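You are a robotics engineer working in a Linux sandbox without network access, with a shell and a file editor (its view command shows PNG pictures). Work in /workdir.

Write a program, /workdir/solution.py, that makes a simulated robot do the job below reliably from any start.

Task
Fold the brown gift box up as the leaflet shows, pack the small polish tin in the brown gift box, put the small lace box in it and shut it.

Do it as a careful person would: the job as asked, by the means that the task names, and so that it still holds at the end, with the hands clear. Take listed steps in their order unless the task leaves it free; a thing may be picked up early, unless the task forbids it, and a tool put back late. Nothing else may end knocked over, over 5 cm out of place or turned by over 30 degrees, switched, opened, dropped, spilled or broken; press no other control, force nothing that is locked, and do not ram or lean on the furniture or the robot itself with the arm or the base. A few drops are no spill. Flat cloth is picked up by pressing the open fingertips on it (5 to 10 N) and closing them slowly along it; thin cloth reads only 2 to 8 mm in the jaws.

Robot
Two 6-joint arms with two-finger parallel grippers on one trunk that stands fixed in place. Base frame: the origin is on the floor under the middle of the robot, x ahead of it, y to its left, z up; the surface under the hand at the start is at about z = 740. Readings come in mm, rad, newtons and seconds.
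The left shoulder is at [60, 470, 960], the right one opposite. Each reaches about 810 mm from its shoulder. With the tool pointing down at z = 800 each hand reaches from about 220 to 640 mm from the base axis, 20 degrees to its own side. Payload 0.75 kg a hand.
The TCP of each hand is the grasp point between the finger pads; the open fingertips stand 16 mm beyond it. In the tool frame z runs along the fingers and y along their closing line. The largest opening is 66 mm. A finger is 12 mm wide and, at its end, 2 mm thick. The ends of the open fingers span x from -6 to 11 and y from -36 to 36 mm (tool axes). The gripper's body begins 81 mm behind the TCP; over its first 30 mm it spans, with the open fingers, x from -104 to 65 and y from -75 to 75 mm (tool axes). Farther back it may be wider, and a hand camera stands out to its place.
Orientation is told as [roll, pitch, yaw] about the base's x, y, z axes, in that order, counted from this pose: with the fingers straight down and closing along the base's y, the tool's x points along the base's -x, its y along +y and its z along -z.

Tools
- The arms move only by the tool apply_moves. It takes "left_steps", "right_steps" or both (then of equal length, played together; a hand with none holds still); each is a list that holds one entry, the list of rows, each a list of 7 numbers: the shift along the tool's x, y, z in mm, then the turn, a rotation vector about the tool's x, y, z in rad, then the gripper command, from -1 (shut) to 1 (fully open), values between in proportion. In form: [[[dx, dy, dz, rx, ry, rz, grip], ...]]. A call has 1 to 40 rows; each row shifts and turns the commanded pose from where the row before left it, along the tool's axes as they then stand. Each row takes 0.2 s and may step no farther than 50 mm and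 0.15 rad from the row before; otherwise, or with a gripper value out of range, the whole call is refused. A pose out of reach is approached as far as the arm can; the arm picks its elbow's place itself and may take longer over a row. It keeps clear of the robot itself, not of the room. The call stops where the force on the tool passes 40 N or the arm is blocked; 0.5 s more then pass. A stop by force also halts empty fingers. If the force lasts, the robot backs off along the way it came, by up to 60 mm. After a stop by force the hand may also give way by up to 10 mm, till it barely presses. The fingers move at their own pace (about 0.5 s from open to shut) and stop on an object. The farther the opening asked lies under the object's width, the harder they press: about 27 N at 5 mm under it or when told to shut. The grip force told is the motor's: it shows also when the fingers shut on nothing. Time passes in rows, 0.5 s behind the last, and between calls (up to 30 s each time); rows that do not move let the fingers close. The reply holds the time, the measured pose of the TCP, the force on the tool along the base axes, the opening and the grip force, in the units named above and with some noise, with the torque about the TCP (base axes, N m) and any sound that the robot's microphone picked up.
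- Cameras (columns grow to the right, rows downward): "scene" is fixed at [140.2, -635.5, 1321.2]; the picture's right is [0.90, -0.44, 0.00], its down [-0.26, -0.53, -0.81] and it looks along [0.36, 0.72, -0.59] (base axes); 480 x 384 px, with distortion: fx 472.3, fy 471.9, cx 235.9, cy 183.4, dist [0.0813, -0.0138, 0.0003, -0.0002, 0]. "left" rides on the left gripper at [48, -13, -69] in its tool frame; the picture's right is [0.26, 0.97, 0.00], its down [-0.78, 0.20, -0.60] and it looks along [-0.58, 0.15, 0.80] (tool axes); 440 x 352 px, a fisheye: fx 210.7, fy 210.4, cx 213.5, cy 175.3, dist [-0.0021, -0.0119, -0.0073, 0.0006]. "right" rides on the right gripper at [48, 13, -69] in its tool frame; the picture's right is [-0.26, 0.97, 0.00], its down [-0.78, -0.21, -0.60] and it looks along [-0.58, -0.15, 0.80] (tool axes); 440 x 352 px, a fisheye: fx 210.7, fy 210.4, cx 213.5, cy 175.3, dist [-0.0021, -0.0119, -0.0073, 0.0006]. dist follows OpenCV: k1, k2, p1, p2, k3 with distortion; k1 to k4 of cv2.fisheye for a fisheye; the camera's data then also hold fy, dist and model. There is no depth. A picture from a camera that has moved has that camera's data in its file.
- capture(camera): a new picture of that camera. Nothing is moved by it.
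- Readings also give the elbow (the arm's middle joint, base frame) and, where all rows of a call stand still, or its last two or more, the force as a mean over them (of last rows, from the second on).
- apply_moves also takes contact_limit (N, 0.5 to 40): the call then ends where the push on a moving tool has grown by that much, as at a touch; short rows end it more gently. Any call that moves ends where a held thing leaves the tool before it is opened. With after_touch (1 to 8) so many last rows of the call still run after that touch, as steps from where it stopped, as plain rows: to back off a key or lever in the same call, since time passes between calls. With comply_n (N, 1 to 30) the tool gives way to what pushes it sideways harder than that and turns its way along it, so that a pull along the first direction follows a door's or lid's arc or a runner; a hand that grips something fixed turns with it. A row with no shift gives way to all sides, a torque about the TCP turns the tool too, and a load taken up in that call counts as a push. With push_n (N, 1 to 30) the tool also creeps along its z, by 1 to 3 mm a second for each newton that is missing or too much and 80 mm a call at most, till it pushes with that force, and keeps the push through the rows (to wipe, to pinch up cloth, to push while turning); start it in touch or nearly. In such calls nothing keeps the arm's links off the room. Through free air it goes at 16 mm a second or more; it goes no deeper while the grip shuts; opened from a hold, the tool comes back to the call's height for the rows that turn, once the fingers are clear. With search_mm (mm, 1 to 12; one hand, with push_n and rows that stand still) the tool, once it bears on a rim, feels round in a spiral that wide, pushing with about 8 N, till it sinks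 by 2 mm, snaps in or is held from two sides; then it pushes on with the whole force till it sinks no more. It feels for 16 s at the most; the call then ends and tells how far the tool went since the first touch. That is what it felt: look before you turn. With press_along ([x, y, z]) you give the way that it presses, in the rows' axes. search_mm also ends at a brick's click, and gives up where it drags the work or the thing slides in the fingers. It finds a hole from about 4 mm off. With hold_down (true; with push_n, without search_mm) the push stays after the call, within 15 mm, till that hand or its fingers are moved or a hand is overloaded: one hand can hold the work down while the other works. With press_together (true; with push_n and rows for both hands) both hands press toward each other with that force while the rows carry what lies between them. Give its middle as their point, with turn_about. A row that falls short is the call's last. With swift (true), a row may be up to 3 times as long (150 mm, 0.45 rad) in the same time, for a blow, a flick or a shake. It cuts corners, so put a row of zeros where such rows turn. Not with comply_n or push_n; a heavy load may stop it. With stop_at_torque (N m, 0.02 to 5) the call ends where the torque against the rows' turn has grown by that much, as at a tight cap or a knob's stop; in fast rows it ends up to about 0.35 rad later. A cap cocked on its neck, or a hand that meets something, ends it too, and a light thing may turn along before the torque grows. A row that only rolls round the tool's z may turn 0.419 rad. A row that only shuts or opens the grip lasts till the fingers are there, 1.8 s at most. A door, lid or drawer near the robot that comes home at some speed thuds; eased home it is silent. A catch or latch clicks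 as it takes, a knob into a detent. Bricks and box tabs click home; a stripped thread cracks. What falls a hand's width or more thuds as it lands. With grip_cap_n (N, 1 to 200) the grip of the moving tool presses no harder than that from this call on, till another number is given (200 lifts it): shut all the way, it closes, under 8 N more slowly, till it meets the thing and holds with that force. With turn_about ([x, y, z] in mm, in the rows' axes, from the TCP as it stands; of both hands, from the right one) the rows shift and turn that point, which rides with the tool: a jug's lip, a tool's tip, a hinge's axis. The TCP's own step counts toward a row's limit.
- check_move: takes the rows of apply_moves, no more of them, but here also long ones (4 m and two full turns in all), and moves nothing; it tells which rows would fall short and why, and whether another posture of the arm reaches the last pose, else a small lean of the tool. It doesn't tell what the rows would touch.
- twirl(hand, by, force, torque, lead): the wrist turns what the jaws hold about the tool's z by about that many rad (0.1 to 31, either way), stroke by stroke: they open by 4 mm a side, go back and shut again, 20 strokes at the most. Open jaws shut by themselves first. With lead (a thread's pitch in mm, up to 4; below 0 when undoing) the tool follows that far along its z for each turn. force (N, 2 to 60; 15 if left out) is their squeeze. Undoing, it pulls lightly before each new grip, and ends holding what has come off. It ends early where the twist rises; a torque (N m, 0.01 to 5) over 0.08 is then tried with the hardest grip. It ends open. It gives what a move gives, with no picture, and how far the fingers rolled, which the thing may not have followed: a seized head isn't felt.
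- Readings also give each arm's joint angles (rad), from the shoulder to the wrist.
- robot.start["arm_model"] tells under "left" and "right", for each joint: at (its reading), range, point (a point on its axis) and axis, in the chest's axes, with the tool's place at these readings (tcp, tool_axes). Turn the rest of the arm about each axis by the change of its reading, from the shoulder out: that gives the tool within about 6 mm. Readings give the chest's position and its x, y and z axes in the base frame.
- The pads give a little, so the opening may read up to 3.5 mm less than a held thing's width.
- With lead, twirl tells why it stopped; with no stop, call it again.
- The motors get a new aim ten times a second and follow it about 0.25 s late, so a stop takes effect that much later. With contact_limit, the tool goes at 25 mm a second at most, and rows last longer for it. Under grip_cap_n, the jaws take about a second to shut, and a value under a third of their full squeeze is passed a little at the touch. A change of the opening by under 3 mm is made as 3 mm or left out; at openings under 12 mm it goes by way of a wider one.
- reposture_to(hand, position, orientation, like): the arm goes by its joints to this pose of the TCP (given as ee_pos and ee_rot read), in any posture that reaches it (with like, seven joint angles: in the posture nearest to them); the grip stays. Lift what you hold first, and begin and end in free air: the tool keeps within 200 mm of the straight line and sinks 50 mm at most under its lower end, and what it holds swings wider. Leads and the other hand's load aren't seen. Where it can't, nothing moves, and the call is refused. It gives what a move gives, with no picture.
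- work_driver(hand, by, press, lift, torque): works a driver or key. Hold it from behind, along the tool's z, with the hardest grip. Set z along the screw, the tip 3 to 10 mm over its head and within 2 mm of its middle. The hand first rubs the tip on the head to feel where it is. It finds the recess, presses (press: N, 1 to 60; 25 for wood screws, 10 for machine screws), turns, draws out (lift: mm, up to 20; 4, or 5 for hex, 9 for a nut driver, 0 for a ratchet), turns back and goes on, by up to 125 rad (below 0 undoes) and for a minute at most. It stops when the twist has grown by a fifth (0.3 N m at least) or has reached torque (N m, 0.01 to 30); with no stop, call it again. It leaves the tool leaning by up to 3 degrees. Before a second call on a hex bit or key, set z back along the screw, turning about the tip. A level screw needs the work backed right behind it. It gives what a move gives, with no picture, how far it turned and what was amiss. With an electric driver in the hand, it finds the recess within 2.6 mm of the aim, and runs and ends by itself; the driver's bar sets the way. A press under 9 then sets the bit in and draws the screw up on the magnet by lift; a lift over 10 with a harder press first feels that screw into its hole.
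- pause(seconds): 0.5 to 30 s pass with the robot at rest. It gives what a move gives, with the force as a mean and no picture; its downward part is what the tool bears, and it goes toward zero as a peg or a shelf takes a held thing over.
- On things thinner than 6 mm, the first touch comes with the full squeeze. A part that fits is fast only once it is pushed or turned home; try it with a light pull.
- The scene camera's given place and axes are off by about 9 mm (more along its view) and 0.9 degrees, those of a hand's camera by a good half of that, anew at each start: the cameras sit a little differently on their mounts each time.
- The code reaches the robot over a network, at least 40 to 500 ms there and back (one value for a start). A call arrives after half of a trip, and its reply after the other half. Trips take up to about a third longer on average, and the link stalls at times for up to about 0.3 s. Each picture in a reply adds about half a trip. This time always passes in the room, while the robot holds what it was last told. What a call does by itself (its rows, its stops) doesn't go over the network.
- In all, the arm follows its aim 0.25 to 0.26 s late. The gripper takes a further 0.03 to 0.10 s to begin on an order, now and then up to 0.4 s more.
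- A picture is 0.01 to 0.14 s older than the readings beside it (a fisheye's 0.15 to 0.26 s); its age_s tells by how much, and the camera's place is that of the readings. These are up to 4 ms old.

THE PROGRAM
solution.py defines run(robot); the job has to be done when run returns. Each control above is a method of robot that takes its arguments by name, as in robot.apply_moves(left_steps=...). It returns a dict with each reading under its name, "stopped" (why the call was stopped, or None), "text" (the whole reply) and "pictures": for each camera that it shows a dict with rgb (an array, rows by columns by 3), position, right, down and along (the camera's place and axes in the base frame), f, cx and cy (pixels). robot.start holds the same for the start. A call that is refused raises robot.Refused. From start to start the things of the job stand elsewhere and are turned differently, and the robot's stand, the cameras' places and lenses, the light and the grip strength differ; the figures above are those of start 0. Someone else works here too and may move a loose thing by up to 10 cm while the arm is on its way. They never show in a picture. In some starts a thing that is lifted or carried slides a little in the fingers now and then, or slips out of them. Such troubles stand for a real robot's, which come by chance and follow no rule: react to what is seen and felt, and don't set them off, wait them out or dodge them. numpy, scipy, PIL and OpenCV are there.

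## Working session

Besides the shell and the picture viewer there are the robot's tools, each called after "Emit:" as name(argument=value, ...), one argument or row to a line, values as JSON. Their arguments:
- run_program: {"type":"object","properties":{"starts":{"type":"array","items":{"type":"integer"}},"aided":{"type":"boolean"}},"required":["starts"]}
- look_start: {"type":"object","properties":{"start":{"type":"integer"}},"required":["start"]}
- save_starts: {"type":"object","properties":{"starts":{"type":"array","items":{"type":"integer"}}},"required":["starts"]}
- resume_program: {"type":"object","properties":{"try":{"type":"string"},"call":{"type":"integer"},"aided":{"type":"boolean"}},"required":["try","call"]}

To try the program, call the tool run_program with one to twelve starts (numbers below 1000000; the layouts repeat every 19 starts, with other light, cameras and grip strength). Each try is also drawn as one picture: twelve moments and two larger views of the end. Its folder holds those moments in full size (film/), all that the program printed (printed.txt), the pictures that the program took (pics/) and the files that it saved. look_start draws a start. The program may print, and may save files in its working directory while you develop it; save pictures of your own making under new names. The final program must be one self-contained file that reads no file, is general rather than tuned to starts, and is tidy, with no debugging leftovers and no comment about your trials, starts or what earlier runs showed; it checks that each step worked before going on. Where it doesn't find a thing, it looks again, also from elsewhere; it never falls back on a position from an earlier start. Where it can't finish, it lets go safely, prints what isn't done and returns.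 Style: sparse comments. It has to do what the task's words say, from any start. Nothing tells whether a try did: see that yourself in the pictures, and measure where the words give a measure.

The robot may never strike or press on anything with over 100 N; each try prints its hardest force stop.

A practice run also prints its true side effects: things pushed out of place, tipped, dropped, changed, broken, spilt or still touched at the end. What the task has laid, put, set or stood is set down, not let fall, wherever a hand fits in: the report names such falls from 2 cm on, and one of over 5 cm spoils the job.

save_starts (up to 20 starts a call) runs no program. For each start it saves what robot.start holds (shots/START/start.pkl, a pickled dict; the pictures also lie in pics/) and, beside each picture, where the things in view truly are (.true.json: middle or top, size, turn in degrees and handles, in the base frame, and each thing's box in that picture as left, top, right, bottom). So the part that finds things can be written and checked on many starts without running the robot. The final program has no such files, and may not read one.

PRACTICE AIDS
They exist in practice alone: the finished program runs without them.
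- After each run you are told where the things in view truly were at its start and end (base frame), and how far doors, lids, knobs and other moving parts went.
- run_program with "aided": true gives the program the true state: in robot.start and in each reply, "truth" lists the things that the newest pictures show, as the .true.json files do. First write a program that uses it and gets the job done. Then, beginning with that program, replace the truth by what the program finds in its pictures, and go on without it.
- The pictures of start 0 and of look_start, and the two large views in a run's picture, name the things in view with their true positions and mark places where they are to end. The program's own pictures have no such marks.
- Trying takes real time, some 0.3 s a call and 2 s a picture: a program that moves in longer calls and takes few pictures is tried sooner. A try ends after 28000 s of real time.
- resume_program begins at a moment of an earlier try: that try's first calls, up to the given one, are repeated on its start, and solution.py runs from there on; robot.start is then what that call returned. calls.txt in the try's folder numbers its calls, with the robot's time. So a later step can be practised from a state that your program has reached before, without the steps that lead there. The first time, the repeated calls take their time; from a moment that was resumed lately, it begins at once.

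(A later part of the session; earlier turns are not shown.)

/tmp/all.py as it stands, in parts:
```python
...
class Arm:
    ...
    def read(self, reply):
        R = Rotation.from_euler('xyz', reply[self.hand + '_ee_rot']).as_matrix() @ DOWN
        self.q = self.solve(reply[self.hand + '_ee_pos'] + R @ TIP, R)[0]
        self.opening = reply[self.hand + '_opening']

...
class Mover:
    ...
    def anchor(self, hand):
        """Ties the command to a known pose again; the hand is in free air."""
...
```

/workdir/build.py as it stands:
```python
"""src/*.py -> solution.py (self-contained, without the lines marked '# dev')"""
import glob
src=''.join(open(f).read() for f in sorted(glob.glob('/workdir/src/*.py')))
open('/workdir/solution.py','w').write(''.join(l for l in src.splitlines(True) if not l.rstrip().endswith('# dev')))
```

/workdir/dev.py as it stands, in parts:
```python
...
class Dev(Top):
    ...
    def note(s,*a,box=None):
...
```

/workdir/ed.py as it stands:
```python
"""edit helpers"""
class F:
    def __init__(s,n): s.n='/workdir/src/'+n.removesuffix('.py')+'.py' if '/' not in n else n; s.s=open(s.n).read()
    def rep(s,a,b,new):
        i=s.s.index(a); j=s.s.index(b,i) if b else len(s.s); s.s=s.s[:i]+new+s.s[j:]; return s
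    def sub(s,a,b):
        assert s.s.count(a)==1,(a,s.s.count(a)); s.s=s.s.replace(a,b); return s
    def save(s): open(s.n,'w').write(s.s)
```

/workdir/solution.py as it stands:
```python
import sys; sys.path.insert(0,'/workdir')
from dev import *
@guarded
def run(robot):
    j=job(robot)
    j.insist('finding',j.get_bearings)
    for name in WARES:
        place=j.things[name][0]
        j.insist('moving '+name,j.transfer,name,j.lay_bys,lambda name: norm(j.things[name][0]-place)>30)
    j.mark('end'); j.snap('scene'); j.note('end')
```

```bash
cd /workdir; for s in 160 2 5 18; do echo "--- $s"; grep -E "spot|down|gripped|TROUBLE" runs/077_start$s/log.txt | cut -c1-150; done; echo; grep -vE "fit" runs/077_start13/log.txt | cut -c1-170 | head -50
```

```text
--- 160
41 spot tin [518.1   5.5 740. ] 0.8 Re[ 0  3 -2] | #16 true [519.   4. 749.] yaw -115.0
44 spot tin [519.1   5.5 740. ] 0.69 | #17 true [519.   4. 749.] yaw -115.0
45 down 2.0 | 
46 gripped 52.5 Re[ 0 -4  2] | 
53 set down 52.5 | 
56 spot tin [ 296.3 -551.2  740. ] 1.0 Le[ 4 -1  1] | #18 true [ 296. -551.  749.] yaw -122.0
62 spot lace box [620.1 -69.5 740. ] 0.98 | #21 true [620. -72. 749.] yaw -119.0
66 spot lace box [621.1 -70.5 740. ] 0.98 | #22 true [620. -72. 749.] yaw -119.0
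67 down 4.0 Le[ 0  3 -2] Re[-1 -2  4] | 
68 gripped 41.1 Le[ 0  3 -3] | 
72 set down 41.1 Le[ 0  3 -4] | 
75 spot lace box [ 685.5 -217.   740. ] 0.98 Le[ 0  3 -4] | #23 true [ 686. -219.  749.] yaw -127.0
--- 2
42 spot tin [344.7 316.1 740. ] 1.0 | #17 true [344. 313. 749.] yaw -52.0
45 spot tin [344.7 316.1 740. ] 1.0 | #18 true [344. 313. 749.] yaw -52.0
46 down -1.0 | 
47 gripped 52.0 | 
52 set down 52.0 | 
55 spot tin [313.3 592.3 740. ] 1.0 | #19 true [316. 589. 749.] yaw -22.0
61 spot lace box [523.7 306.1 740. ] 0.98 | #22 true [524. 301. 749.] yaw -67.0
65 spot lace box [523.7 306.1 740. ] 0.98 | #23 true [524. 301. 749.] yaw -67.0
66 down -0.0 | 
67 gripped 41.0 Le[ 2  1 -3] | 
72 set down 41.0 Re[ 1 -3 -2] | 
75 spot lace box [299.3 368.1 740. ] 0.98 Re[ 1 -3 -2] | #24 true [299. 365. 749.] yaw -90.0
--- 5
48 spot tin [436. 279. 740.] 1.0 Le[-1  3  2] | #20 true [440. 277. 749.] yaw -92.0
51 spot tin [435. 279. 740.] 0.82 | #21 true [440. 277. 749.] yaw -92.0
52 down 0.0 | 
53 gripped 52.2 | 
58 set down 52.2 | 
61 spot tin [353.6 381.  740. ] 1.0 Re[-1 -2 -2] | #22 true [358. 379. 749.] yaw -97.0
67 spot lace box [549.9 221.1 740. ] 0.98 Re[-1 -2 -3] | #25 true [554. 217. 749.] yaw -96.0
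71 spot lace box [549.9 221.1 740. ] 0.98 Le[ 4 -1 -3] Re[-1 -2 -3] | #26 true [554. 217. 749.] yaw -96.0
72 down -2.0 Re[-1 -2 -3] | 
73 gripped 41.4 Le[ 2  0 -4] Re[-1 -2 -3] | 
79 set down 41.4 Re[-1 -2 -3] | 
82 spot lace box [487.3 341.  740. ] 0.98 Re[-1 -2 -3] | #27 true [491. 337. 749.] yaw -85.0
--- 18
47 spot tin [349.2 286.1 740. ] 1.0 | #19 true [339. 291. 749.] yaw -99.0
51 spot tin [349.2 286.1 740. ] 1.0 | #20 true [339. 291. 749.] yaw -99.0
52 down 0.0 | 
53 gripped 53.1 | 
59 set down 52.8 | 
62 spot tin [307.5 391.7 740. ] 1.0 | #21 true [297. 396. 749.] yaw -101.0
68 spot lace box [460.2 302.1 740. ] 0.98 | #24 true [448. 306. 749.] yaw -81.0
71 spot lace box [460.2 302.1 740. ] 0.98 Re[-2 -2 -2] | #25 true [448. 306. 749.] yaw -81.0
72 down -1.0 Re[-2 -2 -3] | 
73 gripped 41.3 Re[-2 -2 -3] | 
78 set down 41.3 Re[-2 -2 -3] | 
81 spot lace box [487.6 324.3 740. ] 0.98 Re[-2 -2 -3] | #26 true [476. 330. 749.] yaw -83.0

== finding call 0 t=0 cpu=1
38 calibrated 16 (array([-0.1,  0.1,  0. ,  1. , -0.5,  5. ]), array([ 3.9, -1.3,  0.7])) (array([ 0.6, -0. ,  0.3, -0.8,  0.5,  3.5]), array([ 1.1, -3.4, -3.1])) Re[ 2  
38 locate lace box [502.7 321.6 740. ] [0.93, 0.93, 0.98] Re[ 2  1 -3] | #15 true [501. 317. 749.] yaw -102.0
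38 locate tin [833.7 522.6 740. ] [0.0, 0.0, 0.41] Re[ 2  1 -3] | #15 true [333. 327. 749.] yaw -91.0
40 locate tin [430.7 540.6 740. ] [0.0, 0.0, 0.42] | #16 true [333. 327. 749.] yaw -91.0
42 locate tin [431. 541. 740.] [0.0, 0.34, 0.42] | #17 true [333. 327. 749.] yaw -91.0
44 locate tin [466. 456. 740.] [0.13, 0.18, 0.53] | #18 true [333. 327. 749.] yaw -91.0
46 locate tin [334. 326. 740.] [0.04, 0.16, 0.95] | #19 true [333. 327. 749.] yaw -91.0
46 scene [736.  28. 746.] [-258, 276] 3 | 
== moving tin call 46 t=0 cpu=59
46 tin left 2.8 [ 160. -320.  120.    0.] | 
48 spot tin [334. 326. 740.] 1.0 | #20 true [333. 327. 749.] yaw -91.0
50 spot tin [334. 326. 740.] 0.99 Re[ 1 -1 -3] | #21 true [333. 327. 749.] yaw -91.0
51 down -1.0 Re[ 1 -1 -3] | 
52 gripped 52.6 Re[ 1 -1 -3] | 
58 set down 52.6 Re[ 1 -1 -4] | 
61 spot tin [323.8 343.6 740. ] 1.0 Re[ 1 -1 -4] | #22 true [323. 345. 749.] yaw -90.0
67 locate tin [323.8 343.6 740. ] [0.96] Re[ 1 -1 -4] | #25 true [323. 345. 749.] yaw -90.0
67 tin left 2.8 [ 160. -320.  120.    0.] Re[ 1 -1 -4] | 
69 spot tin [323.8 343.6 740. ] 1.0 Re[ 1 -1 -5] | #26 true [323. 345. 749.] yaw -90.0
72 spot tin [323.8 343.6 740. ] 1.0 Re[ 1 -1 -5] | #27 true [323. 345. 749.] yaw -90.0
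73 down -0.0 Re[ 1 -1 -5] | 
74 gripped 52.4 Re[ 1 -1 -5] | 
79 set down 52.4 Re[ 1 -1 -5] | 
82 spot tin [323.6 341.8 740. ] 1.0 Re[ 1 -1 -5] | #28 true [323. 343. 749.] yaw -88.0
88 locate tin [323.6 341.8 740. ] [0.98] Re[ 2  0 -5] | #31 true [323. 343. 749.] yaw -88.0
88 tin left 2.8 [ 160. -320.  120.    0.] Re[ 2  0 -5] | 
90 spot tin [323.6 341.8 740. ] 1.0 Re[ 2  0 -4] | #32 true [323. 343. 749.] yaw -88.0
94 spot tin [323.6 341.8 740. ] 1.0 Re[ 2  0 -4] | #33 true [323. 343. 749.] yaw -88.0
95 down -0.0 Re[ 2  0 -4] | 
96 gripped 52.4 Re[ 2  0 -4] | 
102 set down 52.4 Re[ 2  0 -5] | 
105 spot tin [324.3 341.8 740. ] 1.0 Re[ 2  0 -5] | #34 true [323. 343. 749.] yaw -88.0
111 locate tin [324.3 341.8 740. ] [0.98] Re[ 3  1 -3] | #37 true [323. 343. 749.] yaw -88.0
111 tin left 2.8 [ 160. -320.  120.    0.] Re[ 3  1 -3] | 
113 spot tin [324.3 341.8 740. ] 1.0 Re[ 3  1 -2] | #38 true [323. 343. 749.] yaw -88.0
116 spot tin [316.3 333.8 740. ] -0.02 Re[ 3  1 -1] | #39 true [298. 404. 749.] yaw -88.0
116 TROUBLE the tin is not where it was Re[ 3  1 -1] | 
128 locate tin [299.3 401.8 740. ] [0.93] Le[-1  1  4] | #42 true [298. 404. 749.] yaw -88.0
== moving lace box call 128 t=0 cpu=70
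128 lace box left 3.1 [ -10. -320.   90.    0.] Le[-1  1  4] | 
130 spot lace box [500.7 316.6 740. ] 0.98 | #43 true [501. 317. 749.] yaw -102.0
133 spot lace box [500.7 315.6 740. ] 0.98 | #44 true [501. 317. 749.] yaw -102.0
134 down -0.0 | 
135 gripped 41.2 | 
141 set down 41.2 Re[-3 -1 -2] | 
144 spot lace box [492.1 343.  740. ] 0.98 Re[-3 -2 -2] | #45 true [490. 343. 749.] yaw -90.0
150 locate lace box [492.1 343.  740. ] [0.98] Le[ 4 -1 -1] Re[-3 -3 -2] | #48 true [490. 343. 749.] yaw -90.0
150 lace box left 3.0 [ -10. -320.   90.    0.] Le[ 4 -1 -1] Re[-3 -3 -2] | 
152 spot lace box [492.1 342.  740. ] 0.98 Re[-3 -3 -2] | #49 true [490. 343. 749.] yaw -90.0
```

```bash
cd /workdir && python3 - <<'E'
from ed import F
f=F('d_see')
f.sub("""                except Trouble as why:
                    self.note('VANTAGE', why)  # dev
""","""                except Trouble:
                    self.note('VANTAGE ')  # dev
""").save()
E
python3 build.py; python3 -m pyflakes solution.py 2>&1 | head; python3 - <<'E'
import ast,re,collections
s=open('/workdir/solution.py').read(); t=ast.parse(s)
names=collections.Counter(re.findall(r'[A-Za-z_]\w*',s))
for n in ast.walk(t):
    if isinstance(n,(ast.FunctionDef,ast.ClassDef)) and names[n.name]<2: print('unused',n.name)
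    if isinstance(n,ast.FunctionDef):
        st={x.id for x in ast.walk(n) if isinstance(x,ast.Name) and isinstance(x.ctx,ast.Store)}|{a.arg for a in n.args.args}
        ld={x.id for x in ast.walk(n) if isinstance(x,ast.Name) and isinstance(x.ctx,ast.Load)}
        u=st-ld-{'_','self'}
        if u: print(n.name,u)
for n in t.body:
    if isinstance(n,ast.Assign):
        for x in ast.walk(n.targets[0]):
            if isinstance(x,ast.Name) and names[x.id]<2: print('unused',x.id)
print(len(s.split('\n')),'lines; longest',max(map(len,s.split('\n'))))
print([l for l in s.split('\n') if re.search(r'note|snap|spoil|mark\(|truth|dev',l)])
print('\n'.join(l for l in s.split('\n') if '#' in l))
E
cat dry_mock.py; ls runs/077_start2; head -5 runs/077_start2/calls.txt
```

```text
python3.13: No module named pyflakes
unused run
unused __getitem__
survey {'arm'}
2139 lines; longest 146
[]
# The blank as it lies flat: front wall toward -y, lid toward +y.
# Balls that cover a hand: x, y, z, radius, share of the half opening in y, and slack where it has to come close.
# Half the outline, its normals, the height, and how unlike the thing a pixel is by its red less its blue.
    # How many force stops in a row there have been; the fingers then drag less on the table.
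            # Pressing the raised lid flat tips the base up, which lets the finger in.
        # Going back up would overshoot and free the box, so what the hand is off comes out of the way still left.
        # A flap that has caught on the wall's top holds the lid higher, and must not be crushed.
# The width that the jaws take, their squeeze, and in the box: the distance from its middle and the tool's spin.
# Places (x, y, yaw) of the box where the two arms have most room for each stage.
from util import load
from dev import *
def held():
    f=sys._getframe()
    while f:
        if f.f_code.co_name=='roll': return 9
        if f.f_code.co_name=='carry': return WARES[f.f_locals['name']][0]-1
        f=f.f_back
    return 2
class Mock:
    def __init__(s,n): s.start=load(n); s.job=None; s.n=n
    def reply(s,**k):
        r=dict(s.start); r['text']='click'; r['stopped']=None
        for h,a in s.job.arm.items():
            p,R=a.pose(a.wanted); r[h+'_ee_pos']=p-R@TIP; r[h+'_ee_rot']=Rotation.from_matrix(R@DOWN).as_euler('xyz'); r[h+"_opening"]=a.width if a.width>0 else held()
        return r
    apply_moves=pause=reposture_to=reply
    def capture(s,**k): return dict(text='',stopped=None,pictures={})
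calls.txt
film
film.png
forces.txt
log.txt
marks.pkl
pics
printed.txt
shots.pkl
solution.py
start.pkl
1 1.4 s reposture_to
2 2.3 s reposture_to
3 16.7 s apply_moves
4 16.9 s capture
5 23.6 s apply_moves
```

```bash
cd /workdir && python3 - <<'E'
from ed import F
F('d_see').sub("""        for hand, arm in self.arm.items():
            self.anchor(hand)
""","""        for hand in HANDS:
            self.anchor(hand)
""").save()
E
python3 build.py; python3 -c "
import runpy; d=runpy.run_path('/workdir/solution.py'); print(d['run'])"; mkdir -p old/src_run78; cp src/* old/src_run78/; cp solution.py old/solution_run78.py
```

```text
<function run at 0x7fe05e659580>
```

Emit:
run_program(
  starts=[190,191,192,193,194,195,196,197,198,199,200,201],
)

```text
start 190: the program ran to its end; ended at 1375 s after 442 calls; force stops 0; side effects: none; picture: runs/078_start190/film.png
truly, at the start (base frame, mm): brown gift box middle [395.0, 29.0, 741.0], turned 175.0 degrees; small polish tin middle [316.0, 283.0, 749.0], turned -86.0 degrees; brown gift box inside top [395.0, 28.0, 743.0], turned 175.0 degrees; small lace box middle [538.0, 285.0, 749.0], turned -131.0 degrees; shoe cream jar middle [378.0, 455.0, 766.0], turned -85.0 degrees; brown gift box right side middle [285.0, 40.0, 741.0], turned to 0.0 degrees (shut 90.0, open 0.0); shoe cream jar middle [463.0, 455.0, 766.0], turned -100.0 degrees; brown gift box right back ear middle [277.0, -50.0, 741.0], turned to 0.0 degrees (shut 90.0, open 0.0); brown gift box back wall middle [387.0, -61.0, 741.0], turned to -0.0 degrees (shut 90.0, open 0.0); brown gift box right front ear middle [293.0, 132.0, 741.0], turned to -0.0 degrees (shut 90.0, open 0.0); brown gift box right lid wing middle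 [279.0, -140.0, 741.0], turned to 0.0 degrees (shut 90.0, open 0.0); brown gift box inner wall middle [408.0, 174.0, 741.0], turned to -0.0 degrees (shut 90.0, open 0.0); shoe cream jar middle [548.0, 455.0, 766.0], turned -70.0 degrees; brown gift box wall top middle [406.0, 147.0, 741.0], turned to -0.0 degrees (shut 90.0, open 0.0); brown gift box lid middle [379.0, -146.0, 741.0], turned to -0.0 degrees (shut 90.0, open 0.0); brown gift box front wall middle [403.0, 120.0, 741.0], turned to -0.0 degrees (shut 90.0, open 0.0)
truly, at the end (base frame, mm): brown gift box middle [416.0, 63.0, 741.0], turned 144.0 degrees; brown gift box right lid wing middle [349.0, 106.0, 772.0], turned to 98.4 degrees (shut 90.0, open 0.0); brown gift box right side middle [346.0, 114.0, 766.0], turned to 90.9 degrees (shut 90.0, open 0.0); brown gift box back wall middle [377.0, 8.0, 766.0], turned to 87.4 degrees (shut 90.0, open 0.0); brown gift box lid middle [412.0, 57.0, 789.0], turned to 92.7 degrees (shut 90.0, open 0.0); brown gift box wall top middle [453.0, 115.0, 790.0], turned to 87.4 degrees (shut 90.0, open 0.0); brown gift box inner wall middle [451.0, 112.0, 766.0], turned to 91.7 degrees (shut 90.0, open 0.0); brown gift box front wall middle [455.0, 117.0, 766.0], turned to 89.4 degrees (shut 90.0, open 0.0); brown gift box left side middle [487.0, 13.0, 766.0], turned to 90.1 degrees (shut 90.0, open 0.0); shoe cream jar middle [378.0, 455.0, 766.0], turned -85.0 degrees; shoe cream jar middle [463.0, 455.0, 766.0], turned -100.0 degrees; shoe cream jar middle [548.0, 455.0, 766.0], turned -70.0 degrees; foot rest middle [403.0, 540.0, 753.0], turned 0.0 degrees
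truly, parts that move: brown gift box right side turns from 90 (shut) to 0 (open) degrees: 0 at the start, 0 to 158 on the way, 90.9 at the end; brown gift box right back ear turns from 90 (shut) to 0 (open) degrees: 0 at the start, -69.6 to 156.8 on the way, 89.5 at the end; brown gift box back wall turns from 90 (shut) to 0 (open) degrees: -0 at the start, -1.7 to 90.6 on the way, 87.4 at the end; brown gift box right front ear turns from 90 (shut) to 0 (open) degrees: -0 at the start, -69.7 to 156.7 on the way, 89.6 at the end; brown gift box right lid wing turns from 90 (shut) to 0 (open) degrees: 0 at the start, 0 to 165 on the way, 98.4 at the end; brown gift box inner wall turns from 90 (shut) to 0 (open) degrees: -0 at the start, -0 to 111.5 on the way, 91.7 at the end; brown gift box wall top turns from 90 (shut) to 0 (open) degrees: -0 at the start, -0 to 97.6 on the way, 87.4 at the end; brown gift box lid turns from 90 (shut) to 0 (open) degrees: -0 at the start, -0.2 to 92.7 on the way, 92.7 at the end
carry: the tin is not where it was
The box is folded, packed and shut.

start 191: the program ran to its end; ended at 1353 s after 423 calls; force stops 0; side effects: none; picture: runs/078_start191/film.png
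truly, at the start (base frame, mm): brown gift box middle [440.0, -14.0, 741.0], turned -165.0 degrees; small polish tin middle [387.0, 274.0, 749.0], turned -74.0 degrees; brown gift box inside top [441.0, -15.0, 743.0], turned -165.0 degrees; small lace box middle [590.0, 243.0, 749.0], turned -89.0 degrees; shoe cream jar middle [428.0, 405.0, 766.0], turned -85.0 degrees; brown gift box right side middle [333.0, -43.0, 741.0], turned to 0.0 degrees (shut 90.0, open 0.0); brown gift box right front ear middle [309.0, 46.0, 741.0], turned to -0.0 degrees (shut 90.0, open 0.0); shoe cream jar middle [513.0, 405.0, 766.0], turned -100.0 degrees; brown gift box right back ear middle [358.0, -130.0, 741.0], turned to 0.0 degrees (shut 90.0, open 0.0); brown gift box front wall middle [416.0, 74.0, 741.0], turned to -0.0 degrees (shut 90.0, open 0.0); brown gift box back wall middle [464.0, -101.0, 741.0], turned to -0.0 degrees (shut 90.0, open 0.0); shoe cream jar middle [598.0, 405.0, 766.0], turned -70.0 degrees; brown gift box right lid wing middle [392.0, -213.0, 741.0], turned to 0.0 degrees (shut 90.0, open 0.0); brown gift box wall top middle [409.0, 100.0, 741.0], turned to -0.0 degrees (shut 90.0, open 0.0); foot rest middle [453.0, 490.0, 753.0], turned 0.0 degrees; brown gift box inner wall middle [401.0, 126.0, 741.0], turned to 0.0 degrees (shut 90.0, open 0.0)
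truly, at the end (base frame, mm): brown gift box right lid wing middle [336.0, 116.0, 771.0], turned to 96.5 degrees (shut 90.0, open 0.0); brown gift box right side middle [332.0, 123.0, 766.0], turned to 89.5 degrees (shut 90.0, open 0.0); brown gift box wall top middle [439.0, 137.0, 790.0], turned to 90.0 degrees (shut 90.0, open 0.0); brown gift box lid middle [405.0, 75.0, 789.0], turned to 93.0 degrees (shut 90.0, open 0.0); brown gift box back wall middle [376.0, 22.0, 766.0], turned to 87.5 degrees (shut 90.0, open 0.0); brown gift box lid flap middle [435.0, 130.0, 769.0], turned to 86.7 degrees (shut 90.0, open 0.0); brown gift box inner wall middle [437.0, 134.0, 766.0], turned to 89.2 degrees (shut 90.0, open 0.0); brown gift box front wall middle [440.0, 140.0, 766.0], turned to 89.4 degrees (shut 90.0, open 0.0); brown gift box left side middle [484.0, 40.0, 766.0], turned to 90.2 degrees (shut 90.0, open 0.0); shoe cream jar middle [428.0, 405.0, 766.0], turned -85.0 degrees; shoe cream jar middle [513.0, 405.0, 766.0], turned -100.0 degrees; foot rest middle [453.0, 490.0, 753.0], turned 0.0 degrees; shoe cream jar middle [598.0, 405.0, 766.0], turned -70.0 degrees
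truly, parts that move: brown gift box right side turns from 90 (shut) to 0 (open) degrees: 0 at the start, 0 to 160.2 on the way, 89.5 at the end; brown gift box right front ear turns from 90 (shut) to 0 (open) degrees: -0 at the start, -76.8 to 155.8 on the way, 89.6 at the end; brown gift box right back ear turns from 90 (shut) to 0 (open) degrees: 0 at the start, -76.7 to 155.1 on the way, 89.4 at the end; brown gift box front wall turns from 90 (shut) to 0 (open) degrees: -0 at the start, -0 to 90.5 on the way, 89.4 at the end; brown gift box back wall turns from 90 (shut) to 0 (open) degrees: -0 at the start, -1.7 to 90.6 on the way, 87.5 at the end; brown gift box right lid wing turns from 90 (shut) to 0 (open) degrees: 0 at the start, 0 to 162.2 on the way, 96.5 at the end; brown gift box wall top turns from 90 (shut) to 0 (open) degrees: -0 at the start, -0 to 97.5 on the way, 90 at the end; brown gift box inner wall turns from 90 (shut) to 0 (open) degrees: 0 at the start, 0 to 110.1 on the way, 89.2 at the end
The box is folded, packed and shut.

start 192: the program ran to its end; ended at 1429 s after 449 calls; force stops 0; side effects: none; picture: runs/078_start192/film.png
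truly, at the start (base frame, mm): brown gift box middle [456.0, 42.0, 741.0], turned 150.0 degrees; small polish tin middle [344.0, 313.0, 749.0], turned -52.0 degrees; brown gift box inside top [456.0, 40.0, 743.0], turned 150.0 degrees; small lace box middle [524.0, 301.0, 749.0], turned -67.0 degrees; brown gift box right back ear middle [315.0, 20.0, 741.0], turned to 0.0 degrees (shut 90.0, open 0.0); brown gift box right lid wing middle [280.0, -62.0, 741.0], turned to 0.0 degrees (shut 90.0, open 0.0); shoe cream jar middle [378.0, 455.0, 766.0], turned -85.0 degrees; brown gift box back wall middle [410.0, -37.0, 741.0], turned to -0.0 degrees (shut 90.0, open 0.0); brown gift box right side middle [361.0, 98.0, 741.0], turned to 0.0 degrees (shut 90.0, open 0.0); brown gift box lid middle [367.0, -110.0, 741.0], turned to -0.0 degrees (shut 90.0, open 0.0); shoe cream jar middle [463.0, 455.0, 766.0], turned -100.0 degrees; brown gift box right front ear middle [408.0, 177.0, 741.0], turned to -0.0 degrees (shut 90.0, open 0.0); brown gift box lid flap middle [326.0, -180.0, 741.0], turned to 0.0 degrees (shut 90.0, open 0.0); shoe cream jar middle [548.0, 455.0, 766.0], turned -70.0 degrees; brown gift box left lid wing middle [452.0, -163.0, 741.0], turned to 0.0 degrees (shut 90.0, open 0.0); brown gift box left back ear middle [506.0, -92.0, 741.0], turned to 0.0 degrees (shut 90.0, open 0.0)
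truly, at the end (base frame, mm): brown gift box right side middle [342.0, 113.0, 766.0], turned to 91.0 degrees (shut 90.0, open 0.0); brown gift box wall top middle [449.0, 115.0, 790.0], turned to 86.9 degrees (shut 90.0, open 0.0); brown gift box lid middle [409.0, 57.0, 786.0], turned to 95.4 degrees (shut 90.0, open 0.0); brown gift box back wall middle [374.0, 8.0, 766.0], turned to 87.6 degrees (shut 90.0, open 0.0); brown gift box inner wall middle [447.0, 112.0, 766.0], turned to 92.3 degrees (shut 90.0, open 0.0); brown gift box front wall middle [451.0, 118.0, 766.0], turned to 89.4 degrees (shut 90.0, open 0.0); brown gift box left lid wing middle [474.0, 14.0, 769.0], turned to 101.8 degrees (shut 90.0, open 0.0); brown gift box left side middle [483.0, 13.0, 766.0], turned to 90.5 degrees (shut 90.0, open 0.0); shoe cream jar middle [463.0, 455.0, 766.0], turned -100.0 degrees; shoe cream jar middle [548.0, 455.0, 766.0], turned -70.0 degrees; foot rest middle [403.0, 540.0, 753.0], turned 0.0 degrees
truly, parts that move: brown gift box right back ear turns from 90 (shut) to 0 (open) degrees: 0 at the start, -74.1 to 155 on the way, 89.5 at the end; brown gift box right lid wing turns from 90 (shut) to 0 (open) degrees: 0 at the start, 0 to 159.6 on the way, 95 at the end; brown gift box back wall turns from 90 (shut) to 0 (open) degrees: -0 at the start, -1.7 to 90.6 on the way, 87.6 at the end; brown gift box right side turns from 90 (shut) to 0 (open) degrees: 0 at the start, 0 to 159.4 on the way, 91 at the end; brown gift box lid turns from 90 (shut) to 0 (open) degrees: -0 at the start, -0.7 to 95.5 on the way, 95.4 at the end; brown gift box right front ear turns from 90 (shut) to 0 (open) degrees: -0 at the start, -74.1 to 155.5 on the way, 89.6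 at the end; brown gift box lid flap turns from 90 (shut) to 0 (open) degrees: 0 at the start, 0 to 115.7 on the way, 84.2 at the end; brown gift box left lid wing turns from 90 (shut) to 0 (open) degrees: 0 at the start, 0 to 171.7 on the way, 101.8 at the end
carry: the tin is not where it was
The box is folded, packed and shut.

start 193: the program ran to its end; ended at 1378 s after 429 calls; force stops 0; side effects: none; picture: runs/078_start193/film.png
truly, at the start (base frame, mm): brown gift box middle [388.0, 60.0, 741.0], turned -166.0 degrees; small polish tin middle [363.0, 293.0, 749.0], turned -92.0 degrees; brown gift box inside top [389.0, 58.0, 743.0], turned -166.0 degrees; small lace box middle [485.0, 304.0, 749.0], turned -83.0 degrees; brown gift box right back ear middle [302.0, -54.0, 741.0], turned to 0.0 degrees (shut 90.0, open 0.0); brown gift box back wall middle [410.0, -28.0, 741.0], turned to -0.0 degrees (shut 90.0, open 0.0); brown gift box right lid wing middle [334.0, -137.0, 741.0], turned to 0.0 degrees (shut 90.0, open 0.0); brown gift box lid middle [430.0, -111.0, 741.0], turned to -0.0 degrees (shut 90.0, open 0.0); brown gift box right side middle [281.0, 34.0, 741.0], turned to 0.0 degrees (shut 90.0, open 0.0); shoe cream jar middle [378.0, 455.0, 766.0], turned -85.0 degrees; brown gift box left back ear middle [517.0, -2.0, 741.0], turned to 0.0 degrees (shut 90.0, open 0.0); brown gift box lid flap middle [449.0, -190.0, 741.0], turned to 0.0 degrees (shut 90.0, open 0.0); brown gift box left lid wing middle [528.0, -91.0, 741.0], turned to 0.0 degrees (shut 90.0, open 0.0); shoe cream jar middle [463.0, 455.0, 766.0], turned -100.0 degrees; brown gift box right front ear middle [259.0, 124.0, 741.0], turned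 to -0.0 degrees (shut 90.0, open 0.0); brown gift box front wall middle [367.0, 148.0, 741.0], turned to -0.0 degrees (shut 90.0, open 0.0)
truly, at the end (base frame, mm): brown gift box right side middle [355.0, 115.0, 766.0], turned to 91.5 degrees (shut 90.0, open 0.0); brown gift box back wall middle [388.0, 11.0, 766.0], turned to 87.6 degrees (shut 90.0, open 0.0); brown gift box wall top middle [461.0, 120.0, 790.0], turned to 87.4 degrees (shut 90.0, open 0.0); brown gift box lid middle [422.0, 61.0, 787.0], turned to 95.0 degrees (shut 90.0, open 0.0); brown gift box inner wall middle [459.0, 117.0, 766.0], turned to 91.7 degrees (shut 90.0, open 0.0); brown gift box front wall middle [463.0, 123.0, 766.0], turned to 89.4 degrees (shut 90.0, open 0.0); brown gift box left lid wing middle [489.0, 19.0, 769.0], turned to 97.7 degrees (shut 90.0, open 0.0); brown gift box left side middle [497.0, 19.0, 766.0], turned to 90.3 degrees (shut 90.0, open 0.0); shoe cream jar middle [378.0, 455.0, 766.0], turned -85.0 degrees; shoe cream jar middle [463.0, 455.0, 766.0], turned -100.0 degrees; shoe cream jar middle [548.0, 455.0, 766.0], turned -70.0 degrees; foot rest middle [403.0, 540.0, 753.0], turned 0.0 degrees
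truly, parts that move: brown gift box right back ear turns from 90 (shut) to 0 (open) degrees: 0 at the start, -74.1 to 155.1 on the way, 89.5 at the end; brown gift box back wall turns from 90 (shut) to 0 (open) degrees: -0 at the start, -1.7 to 90.6 on the way, 87.6 at the end; brown gift box right lid wing turns from 90 (shut) to 0 (open) degrees: 0 at the start, 0 to 160.3 on the way, 95.3 at the end; brown gift box lid turns from 90 (shut) to 0 (open) degrees: -0 at the start, -0.1 to 95 on the way, 95 at the end; brown gift box right side turns from 90 (shut) to 0 (open) degrees: 0 at the start, 0 to 159.4 on the way, 91.5 at the end; brown gift box left back ear turns from 90 (shut) to 0 (open) degrees: 0 at the start, -45.8 to 154.8 on the way, 89.4 at the end; brown gift box lid flap turns from 90 (shut) to 0 (open) degrees: 0 at the start, 0 to 115.1 on the way, 84.7 at the end; brown gift box left lid wing turns from 90 (shut) to 0 (open) degrees: 0 at the start, 0 to 165.5 on the way, 97.7 at the end
The box is folded, packed and shut.

start 194: the program ran to its end; ended at 1587 s after 483 calls; force stops 0; side effects: none; picture: runs/078_start194/film.png
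truly, at the start (base frame, mm): brown gift box middle [420.0, 23.0, 741.0], turned -155.0 degrees; small polish tin middle [380.0, 321.0, 749.0], turned -64.0 degrees; brown gift box inside top [420.0, 22.0, 743.0], turned -155.0 degrees; small lace box middle [484.0, 240.0, 749.0], turned -116.0 degrees; shoe cream jar middle [378.0, 455.0, 766.0], turned -85.0 degrees; shoe cream jar middle [463.0, 455.0, 766.0], turned -100.0 degrees; brown gift box inner wall middle [359.0, 155.0, 741.0], turned to -0.0 degrees (shut 90.0, open 0.0); shoe cream jar middle [548.0, 455.0, 766.0], turned -70.0 degrees; brown gift box left front ear middle [482.0, 153.0, 741.0], turned to -0.0 degrees (shut 90.0, open 0.0); brown gift box right side middle [319.0, -23.0, 741.0], turned to 0.0 degrees (shut 90.0, open 0.0); brown gift box wall top middle [371.0, 131.0, 741.0], turned to -0.0 degrees (shut 90.0, open 0.0); brown gift box right front ear middle [281.0, 62.0, 741.0], turned to -0.0 degrees (shut 90.0, open 0.0); foot rest middle [403.0, 540.0, 753.0], turned 0.0 degrees; brown gift box front wall middle [382.0, 106.0, 741.0], turned to -0.0 degrees (shut 90.0, open 0.0); brown gift box right back ear middle [357.0, -105.0, 741.0], turned to 0.0 degrees (shut 90.0, open 0.0); brown gift box back wall middle [457.0, -59.0, 741.0], turned to -0.0 degrees (shut 90.0, open 0.0)
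truly, at the end (base frame, mm): brown gift box middle [391.0, 72.0, 741.0], turned 141.0 degrees; brown gift box right lid wing middle [327.0, 118.0, 773.0], turned to 101.6 degrees (shut 90.0, open 0.0); brown gift box right side middle [323.0, 126.0, 766.0], turned to 89.6 degrees (shut 90.0, open 0.0); brown gift box lid middle [386.0, 66.0, 790.0], turned to 92.0 degrees (shut 90.0, open 0.0); brown gift box wall top middle [431.0, 121.0, 790.0], turned to 85.5 degrees (shut 90.0, open 0.0); brown gift box back wall middle [348.0, 19.0, 766.0], turned to 87.4 degrees (shut 90.0, open 0.0); brown gift box inner wall middle [428.0, 118.0, 766.0], turned to 93.6 degrees (shut 90.0, open 0.0); brown gift box left side middle [459.0, 17.0, 766.0], turned to 89.1 degrees (shut 90.0, open 0.0); shoe cream jar middle [378.0, 455.0, 766.0], turned -85.0 degrees; shoe cream jar middle [463.0, 455.0, 766.0], turned -100.0 degrees; shoe cream jar middle [548.0, 455.0, 766.0], turned -70.0 degrees; foot rest middle [403.0, 540.0, 753.0], turned 0.0 degrees
truly, parts that move: brown gift box inner wall turns from 90 (shut) to 0 (open) degrees: -0 at the start, -0 to 109.6 on the way, 93.6 at the end; brown gift box left front ear turns from 90 (shut) to 0 (open) degrees: -0 at the start, -29.5 to 154.2 on the way, 89.6 at the end; brown gift box right side turns from 90 (shut) to 0 (open) degrees: 0 at the start, 0 to 157.8 on the way, 89.6 at the end; brown gift box wall top turns from 90 (shut) to 0 (open) degrees: -0 at the start, -0 to 91.9 on the way, 85.5 at the end; brown gift box right front ear turns from 90 (shut) to 0 (open) degrees: -0 at the start, -68.9 to 155 on the way, 89.6 at the end; brown gift box front wall turns from 90 (shut) to 0 (open) degrees: -0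 at the start, -0 to 90.5 on the way, 89.4 at the end; brown gift box right back ear turns from 90 (shut) to 0 (open) degrees: 0 at the start, -68.9 to 154.3 on the way, 89.4 at the end; brown gift box back wall turns from 90 (shut) to 0 (open) degrees: -0 at the start, -1.9 to 90.6 on the way, 87.4 at the end
The box is folded, packed and shut.

start 195: the program ran to its end; ended at 1560 s after 499 calls; force stops 0; side effects: none; picture: runs/078_start195/film.png
truly, at the start (base frame, mm): brown gift box middle [435.0, 24.0, 741.0], turned -176.0 degrees; small polish tin middle [440.0, 277.0, 749.0], turned -92.0 degrees; brown gift box inside top [435.0, 22.0, 743.0], turned -176.0 degrees; small lace box middle [554.0, 217.0, 749.0], turned -96.0 degrees; brown gift box right back ear middle [331.0, -74.0, 741.0], turned to 0.0 degrees (shut 90.0, open 0.0); brown gift box right side middle [324.0, 16.0, 741.0], turned to -0.0 degrees (shut 90.0, open 0.0); brown gift box back wall middle [441.0, -67.0, 741.0], turned to -0.0 degrees (shut 90.0, open 0.0); brown gift box right lid wing middle [348.0, -162.0, 741.0], turned to 0.0 degrees (shut 90.0, open 0.0); shoe cream jar middle [428.0, 455.0, 766.0], turned -85.0 degrees; brown gift box lid middle [447.0, -152.0, 741.0], turned to -0.0 degrees (shut 90.0, open 0.0); shoe cream jar middle [513.0, 455.0, 766.0], turned -100.0 degrees; brown gift box inner wall middle [424.0, 169.0, 741.0], turned to -0.0 degrees (shut 90.0, open 0.0); brown gift box right front ear middle [318.0, 108.0, 741.0], turned to -0.0 degrees (shut 90.0, open 0.0); brown gift box wall top middle [426.0, 142.0, 741.0], turned to -0.0 degrees (shut 90.0, open 0.0); brown gift box front wall middle [428.0, 114.0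, 741.0], turned to -0.0 degrees (shut 90.0, open 0.0); brown gift box lid flap middle [453.0, -233.0, 741.0], turned to 0.0 degrees (shut 90.0, open 0.0)
truly, at the end (base frame, mm): brown gift box right lid wing middle [343.0, 93.0, 771.0], turned to 100.1 degrees (shut 90.0, open 0.0); brown gift box right side middle [340.0, 101.0, 766.0], turned to 89.8 degrees (shut 90.0, open 0.0); brown gift box back wall middle [370.0, -4.0, 766.0], turned to 87.5 degrees (shut 90.0, open 0.0); brown gift box lid middle [406.0, 45.0, 789.0], turned to 93.1 degrees (shut 90.0, open 0.0); brown gift box wall top middle [447.0, 102.0, 790.0], turned to 86.2 degrees (shut 90.0, open 0.0); brown gift box lid flap middle [442.0, 95.0, 769.0], turned to 86.5 degrees (shut 90.0, open 0.0); brown gift box inner wall middle [445.0, 99.0, 766.0], turned to 92.9 degrees (shut 90.0, open 0.0); brown gift box front wall middle [449.0, 105.0, 766.0], turned to 89.4 degrees (shut 90.0, open 0.0); brown gift box left side middle [480.0, 0.0, 766.0], turned to 89.9 degrees (shut 90.0, open 0.0); shoe cream jar middle [428.0, 455.0, 766.0], turned -85.0 degrees; shoe cream jar middle [513.0, 455.0, 766.0], turned -100.0 degrees
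truly, parts that move: brown gift box right back ear turns from 90 (shut) to 0 (open) degrees: 0 at the start, -73.9 to 155.6 on the way, 89.4 at the end; brown gift box right side turns from 90 (shut) to 0 (open) degrees: -0 at the start, -0 to 159.3 on the way, 89.8 at the end; brown gift box back wall turns from 90 (shut) to 0 (open) degrees: -0 at the start, -1.7 to 90.6 on the way, 87.5 at the end; brown gift box right lid wing turns from 90 (shut) to 0 (open) degrees: 0 at the start, 0 to 172 on the way, 100.1 at the end; brown gift box lid turns from 90 (shut) to 0 (open) degrees: -0 at the start, -0 to 93.1 on the way, 93.1 at the end; brown gift box inner wall turns from 90 (shut) to 0 (open) degrees: -0 at the start, -0 to 109.5 on the way, 92.9 at the end; brown gift box right front ear turns from 90 (shut) to 0 (open) degrees: -0 at the start, -73.9 to 155.1 on the way, 89.6 at the end; brown gift box wall top turns from 90 (shut) to 0 (open) degrees: -0 at the start, -0 to 97.3 on the way, 86.2 at the end
The box is folded, packed and shut.

start 196: the program ran to its end; ended at 1314 s after 422 calls; force stops 0; side effects: none; picture: runs/078_start196/film.png
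truly, at the start (base frame, mm): brown gift box middle [440.0, 1.0, 741.0], turned 143.0 degrees; small polish tin middle [395.0, 284.0, 749.0], turned -99.0 degrees; brown gift box inside top [439.0, 0.0, 743.0], turned 143.0 degrees; small lace box middle [555.0, 215.0, 749.0], turned -98.0 degrees; brown gift box lid middle [335.0, -140.0, 741.0], turned to -0.0 degrees (shut 90.0, open 0.0); brown gift box back wall middle [386.0, -72.0, 741.0], turned to -0.0 degrees (shut 90.0, open 0.0); brown gift box right lid wing middle [253.0, -83.0, 741.0], turned to 0.0 degrees (shut 90.0, open 0.0); brown gift box right back ear middle [298.0, -5.0, 741.0], turned to 0.0 degrees (shut 90.0, open 0.0); brown gift box lid flap middle [286.0, -205.0, 741.0], turned to 0.0 degrees (shut 90.0, open 0.0); brown gift box left lid wing middle [413.0, -202.0, 741.0], turned to 0.0 degrees (shut 90.0, open 0.0); brown gift box left back ear middle [475.0, -137.0, 741.0], turned to 0.0 degrees (shut 90.0, open 0.0); brown gift box right front ear middle [407.0, 141.0, 741.0], turned to -0.0 degrees (shut 90.0, open 0.0); brown gift box right side middle [352.0, 67.0, 741.0], turned to 0.0 degrees (shut 90.0, open 0.0); shoe cream jar middle [428.0, 405.0, 766.0], turned -85.0 degrees; brown gift box left side middle [529.0, -65.0, 741.0], turned to -0.0 degrees (shut 90.0, open 0.0); brown gift box wall top middle [511.0, 96.0, 741.0], turned to -0.0 degrees (shut 90.0, open 0.0)
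truly, at the end (base frame, mm): brown gift box right lid wing middle [349.0, 108.0, 769.0], turned to 94.7 degrees (shut 90.0, open 0.0); brown gift box right side middle [347.0, 116.0, 766.0], turned to 89.7 degrees (shut 90.0, open 0.0); brown gift box wall top middle [454.0, 122.0, 790.0], turned to 87.1 degrees (shut 90.0, open 0.0); brown gift box lid middle [416.0, 63.0, 787.0], turned to 95.1 degrees (shut 90.0, open 0.0); brown gift box back wall middle [383.0, 12.0, 766.0], turned to 87.6 degrees (shut 90.0, open 0.0); brown gift box inner wall middle [452.0, 119.0, 766.0], turned to 92.0 degrees (shut 90.0, open 0.0); brown gift box lid flap middle [450.0, 115.0, 764.0], turned to 84.6 degrees (shut 90.0, open 0.0); brown gift box front wall middle [456.0, 125.0, 766.0], turned to 89.4 degrees (shut 90.0, open 0.0); brown gift box left side middle [493.0, 22.0, 766.0], turned to 89.7 degrees (shut 90.0, open 0.0); shoe cream jar middle [428.0, 405.0, 766.0], turned -85.0 degrees; shoe cream jar middle [513.0, 405.0, 766.0], turned -100.0 degrees; foot rest middle [453.0, 490.0, 753.0], turned 0.0 degrees; shoe cream jar middle [598.0, 405.0, 766.0], turned -70.0 degrees
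truly, parts that move: brown gift box lid turns from 90 (shut) to 0 (open) degrees: -0 at the start, -0 to 95.1 on the way, 95.1 at the end; brown gift box back wall turns from 90 (shut) to 0 (open) degrees: -0 at the start, -1.7 to 90.6 on the way, 87.6 at the end; brown gift box right lid wing turns from 90 (shut) to 0 (open) degrees: 0 at the start, 0 to 158.8 on the way, 94.7 at the end; brown gift box right back ear turns from 90 (shut) to 0 (open) degrees: 0 at the start, -63.6 to 154.7 on the way, 89.5 at the end; brown gift box lid flap turns from 90 (shut) to 0 (open) degrees: 0 at the start, 0 to 128.2 on the way, 84.6 at the end; brown gift box left lid wing turns from 90 (shut) to 0 (open) degrees: 0 at the start, 0 to 172 on the way, 102.3 at the end; brown gift box left back ear turns from 90 (shut) to 0 (open) degrees: 0 at the start, -27.9 to 154.6 on the way, 89.4 at the end; brown gift box right front ear turns from 90 (shut) to 0 (open) degrees: -0 at the start, -63.6 to 155 on the way, 89.6 at the end
The box is folded, packed and shut.

start 197: the program ran to its end; ended at 1565 s after 482 calls; force stops 0; side effects: none; picture: runs/078_start197/film.png
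truly, at the start (base frame, mm): brown gift box middle [437.0, 40.0, 741.0], turned -157.0 degrees; small polish tin middle [378.0, 273.0, 749.0], turned -73.0 degrees; brown gift box inside top [438.0, 39.0, 743.0], turned -157.0 degrees; small lace box middle [566.0, 232.0, 749.0], turned -99.0 degrees; brown gift box right back ear middle [370.0, -86.0, 741.0], turned to 0.0 degrees (shut 90.0, open 0.0); brown gift box right side middle [335.0, -3.0, 741.0], turned to 0.0 degrees (shut 90.0, open 0.0); shoe cream jar middle [378.0, 455.0, 766.0], turned -85.0 degrees; shoe cream jar middle [463.0, 455.0, 766.0], turned -100.0 degrees; brown gift box back wall middle [472.0, -43.0, 741.0], turned to -0.0 degrees (shut 90.0, open 0.0); brown gift box right lid wing middle [414.0, -164.0, 741.0], turned to 0.0 degrees (shut 90.0, open 0.0); brown gift box right front ear middle [299.0, 82.0, 741.0], turned to -0.0 degrees (shut 90.0, open 0.0); shoe cream jar middle [548.0, 455.0, 766.0], turned -70.0 degrees; brown gift box inner wall middle [381.0, 174.0, 741.0], turned to -0.0 degrees (shut 90.0, open 0.0); brown gift box lid middle [505.0, -122.0, 741.0], turned to -0.0 degrees (shut 90.0, open 0.0); brown gift box front wall middle [402.0, 124.0, 741.0], turned to -0.0 degrees (shut 90.0, open 0.0); brown gift box wall top middle [391.0, 149.0, 741.0], turned to -0.0 degrees (shut 90.0, open 0.0)
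truly, at the end (base frame, mm): brown gift box middle [416.0, 58.0, 741.0], turned 145.0 degrees; brown gift box right lid wing middle [349.0, 101.0, 772.0], turned to 97.8 degrees (shut 90.0, open 0.0); brown gift box right side middle [346.0, 108.0, 766.0], turned to 90.3 degrees (shut 90.0, open 0.0); brown gift box back wall middle [377.0, 3.0, 766.0], turned to 87.4 degrees (shut 90.0, open 0.0); brown gift box lid middle [412.0, 52.0, 790.0], turned to 92.5 degrees (shut 90.0, open 0.0); brown gift box wall top middle [453.0, 110.0, 790.0], turned to 88.3 degrees (shut 90.0, open 0.0); brown gift box inner wall middle [451.0, 107.0, 766.0], turned to 90.9 degrees (shut 90.0, open 0.0); brown gift box left side middle [487.0, 8.0, 766.0], turned to 89.2 degrees (shut 90.0, open 0.0); shoe cream jar middle [378.0, 455.0, 766.0], turned -85.0 degrees; shoe cream jar middle [463.0, 455.0, 766.0], turned -100.0 degrees; shoe cream jar middle [548.0, 455.0, 766.0], turned -70.0 degrees; foot rest middle [403.0, 540.0, 753.0], turned 0.0 degrees
truly, parts that move: brown gift box right back ear turns from 90 (shut) to 0 (open) degrees: 0 at the start, -72.6 to 154.8 on the way, 89.4 at the end; brown gift box right side turns from 90 (shut) to 0 (open) degrees: 0 at the start, 0 to 158.9 on the way, 90.3 at the end; brown gift box back wall turns from 90 (shut) to 0 (open) degrees: -0 at the start, -1.8 to 90.6 on the way, 87.4 at the end; brown gift box right lid wing turns from 90 (shut) to 0 (open) degrees: 0 at the start, 0 to 164.2 on the way, 97.8 at the end; brown gift box right front ear turns from 90 (shut) to 0 (open) degrees: -0 at the start, -72.6 to 156.1 on the way, 89.6 at the end; brown gift box inner wall turns from 90 (shut) to 0 (open) degrees: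 -0 at the start, -0 to 111.5 on the way, 90.9 at the end; brown gift box lid turns from 90 (shut) to 0 (open) degrees: -0 at the start, -1.2 to 92.5 on the way, 92.5 at the end; brown gift box front wall turns from 90 (shut) to 0 (open) degrees: -0 at the start, -0.4 to 90.6 on the way, 89.4 at the end
The box is folded, packed and shut.

start 198: the program ran to its end; ended at 1850 s after 581 calls; force stops 0; side effects: none; picture: runs/078_start198/film.png
truly, at the start (base frame, mm): brown gift box middle [418.0, -239.0, 741.0], turned 143.0 degrees; small polish tin middle [519.0, 5.0, 749.0], turned -115.0 degrees; brown gift box inside top [417.0, -240.0, 743.0], turned 143.0 degrees; small lace box middle [620.0, -71.0, 749.0], turned -119.0 degrees; brown gift box back wall middle [363.0, -311.0, 741.0], turned to -0.0 degrees (shut 90.0, open 0.0); brown gift box right back ear middle [276.0, -244.0, 741.0], turned to 0.0 degrees (shut 90.0, open 0.0); brown gift box lid middle [312.0, -380.0, 741.0], turned to -0.0 degrees (shut 90.0, open 0.0); brown gift box right lid wing middle [230.0, -322.0, 741.0], turned to 0.0 degrees (shut 90.0, open 0.0); brown gift box right side middle [330.0, -172.0, 741.0], turned to 0.0 degrees (shut 90.0, open 0.0); brown gift box left back ear middle [452.0, -378.0, 741.0], turned to 0.0 degrees (shut 90.0, open 0.0); brown gift box left lid wing middle [390.0, -442.0, 741.0], turned to 0.0 degrees (shut 90.0, open 0.0); brown gift box left side middle [506.0, -306.0, 741.0], turned to 0.0 degrees (shut 90.0, open 0.0); brown gift box lid flap middle [263.0, -444.0, 741.0], turned to 0.0 degrees (shut 90.0, open 0.0); brown gift box front wall middle [473.0, -167.0, 741.0], turned to -0.0 degrees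 (shut 90.0, open 0.0); brown gift box right front ear middle [386.0, -99.0, 741.0], turned to -0.0 degrees (shut 90.0, open 0.0); brown gift box wall top middle [489.0, -145.0, 741.0], turned to -0.0 degrees (shut 90.0, open 0.0)
truly, at the end (base frame, mm): brown gift box middle [379.0, -157.0, 741.0], turned -22.0 degrees; brown gift box wall top middle [355.0, -216.0, 790.0], turned to 89.5 degrees (shut 90.0, open 0.0); brown gift box front wall middle [354.0, -219.0, 766.0], turned to 89.4 degrees (shut 90.0, open 0.0); brown gift box inner wall middle [356.0, -213.0, 766.0], turned to 89.6 degrees (shut 90.0, open 0.0); brown gift box lid flap middle [358.0, -209.0, 765.0], turned to 85.1 degrees (shut 90.0, open 0.0); brown gift box lid middle [381.0, -151.0, 787.0], turned to 94.6 degrees (shut 90.0, open 0.0); brown gift box left lid wing middle [307.0, -123.0, 769.0], turned to 97.0 degrees (shut 90.0, open 0.0); brown gift box left side middle [299.0, -125.0, 766.0], turned to 89.7 degrees (shut 90.0, open 0.0); brown gift box back wall middle [404.0, -95.0, 766.0], turned to 87.6 degrees (shut 90.0, open 0.0); brown gift box right side middle [459.0, -190.0, 766.0], turned to 89.7 degrees (shut 90.0, open 0.0); leaflet middle [550.0, -515.0, 873.0], turned -138.0 degrees; shoe cream jar middle [660.0, 55.0, 766.0], turned -130.0 degrees
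truly, parts that move: brown gift box back wall turns from 90 (shut) to 0 (open) degrees: -0 at the start, -3.4 to 90.6 on the way, 87.6 at the end; brown gift box right back ear turns from 90 (shut) to 0 (open) degrees: 0 at the start, -61 to 153.8 on the way, 89.4 at the end; brown gift box lid turns from 90 (shut) to 0 (open) degrees: -0 at the start, -0 to 94.6 on the way, 94.6 at the end; brown gift box right lid wing turns from 90 (shut) to 0 (open) degrees: 0 at the start, 0 to 172 on the way, 102.5 at the end; brown gift box right side turns from 90 (shut) to 0 (open) degrees: 0 at the start, 0 to 155.3 on the way, 89.7 at the end; brown gift box left back ear turns from 90 (shut) to 0 (open) degrees: 0 at the start, -28.2 to 156.1 on the way, 89.4 at the end; brown gift box left lid wing turns from 90 (shut) to 0 (open) degrees: 0 at the start, 0 to 163 on the way, 97 at the end; brown gift box left side turns from 90 (shut) to 0 (open) degrees: 0 at the start, 0 to 146.8 on the way, 89.7 at the end
The box is folded, packed and shut.

start 199: the program ran to its end; ended at 1391 s after 426 calls; force stops 0; side effects: none; picture: runs/078_start199/film.png
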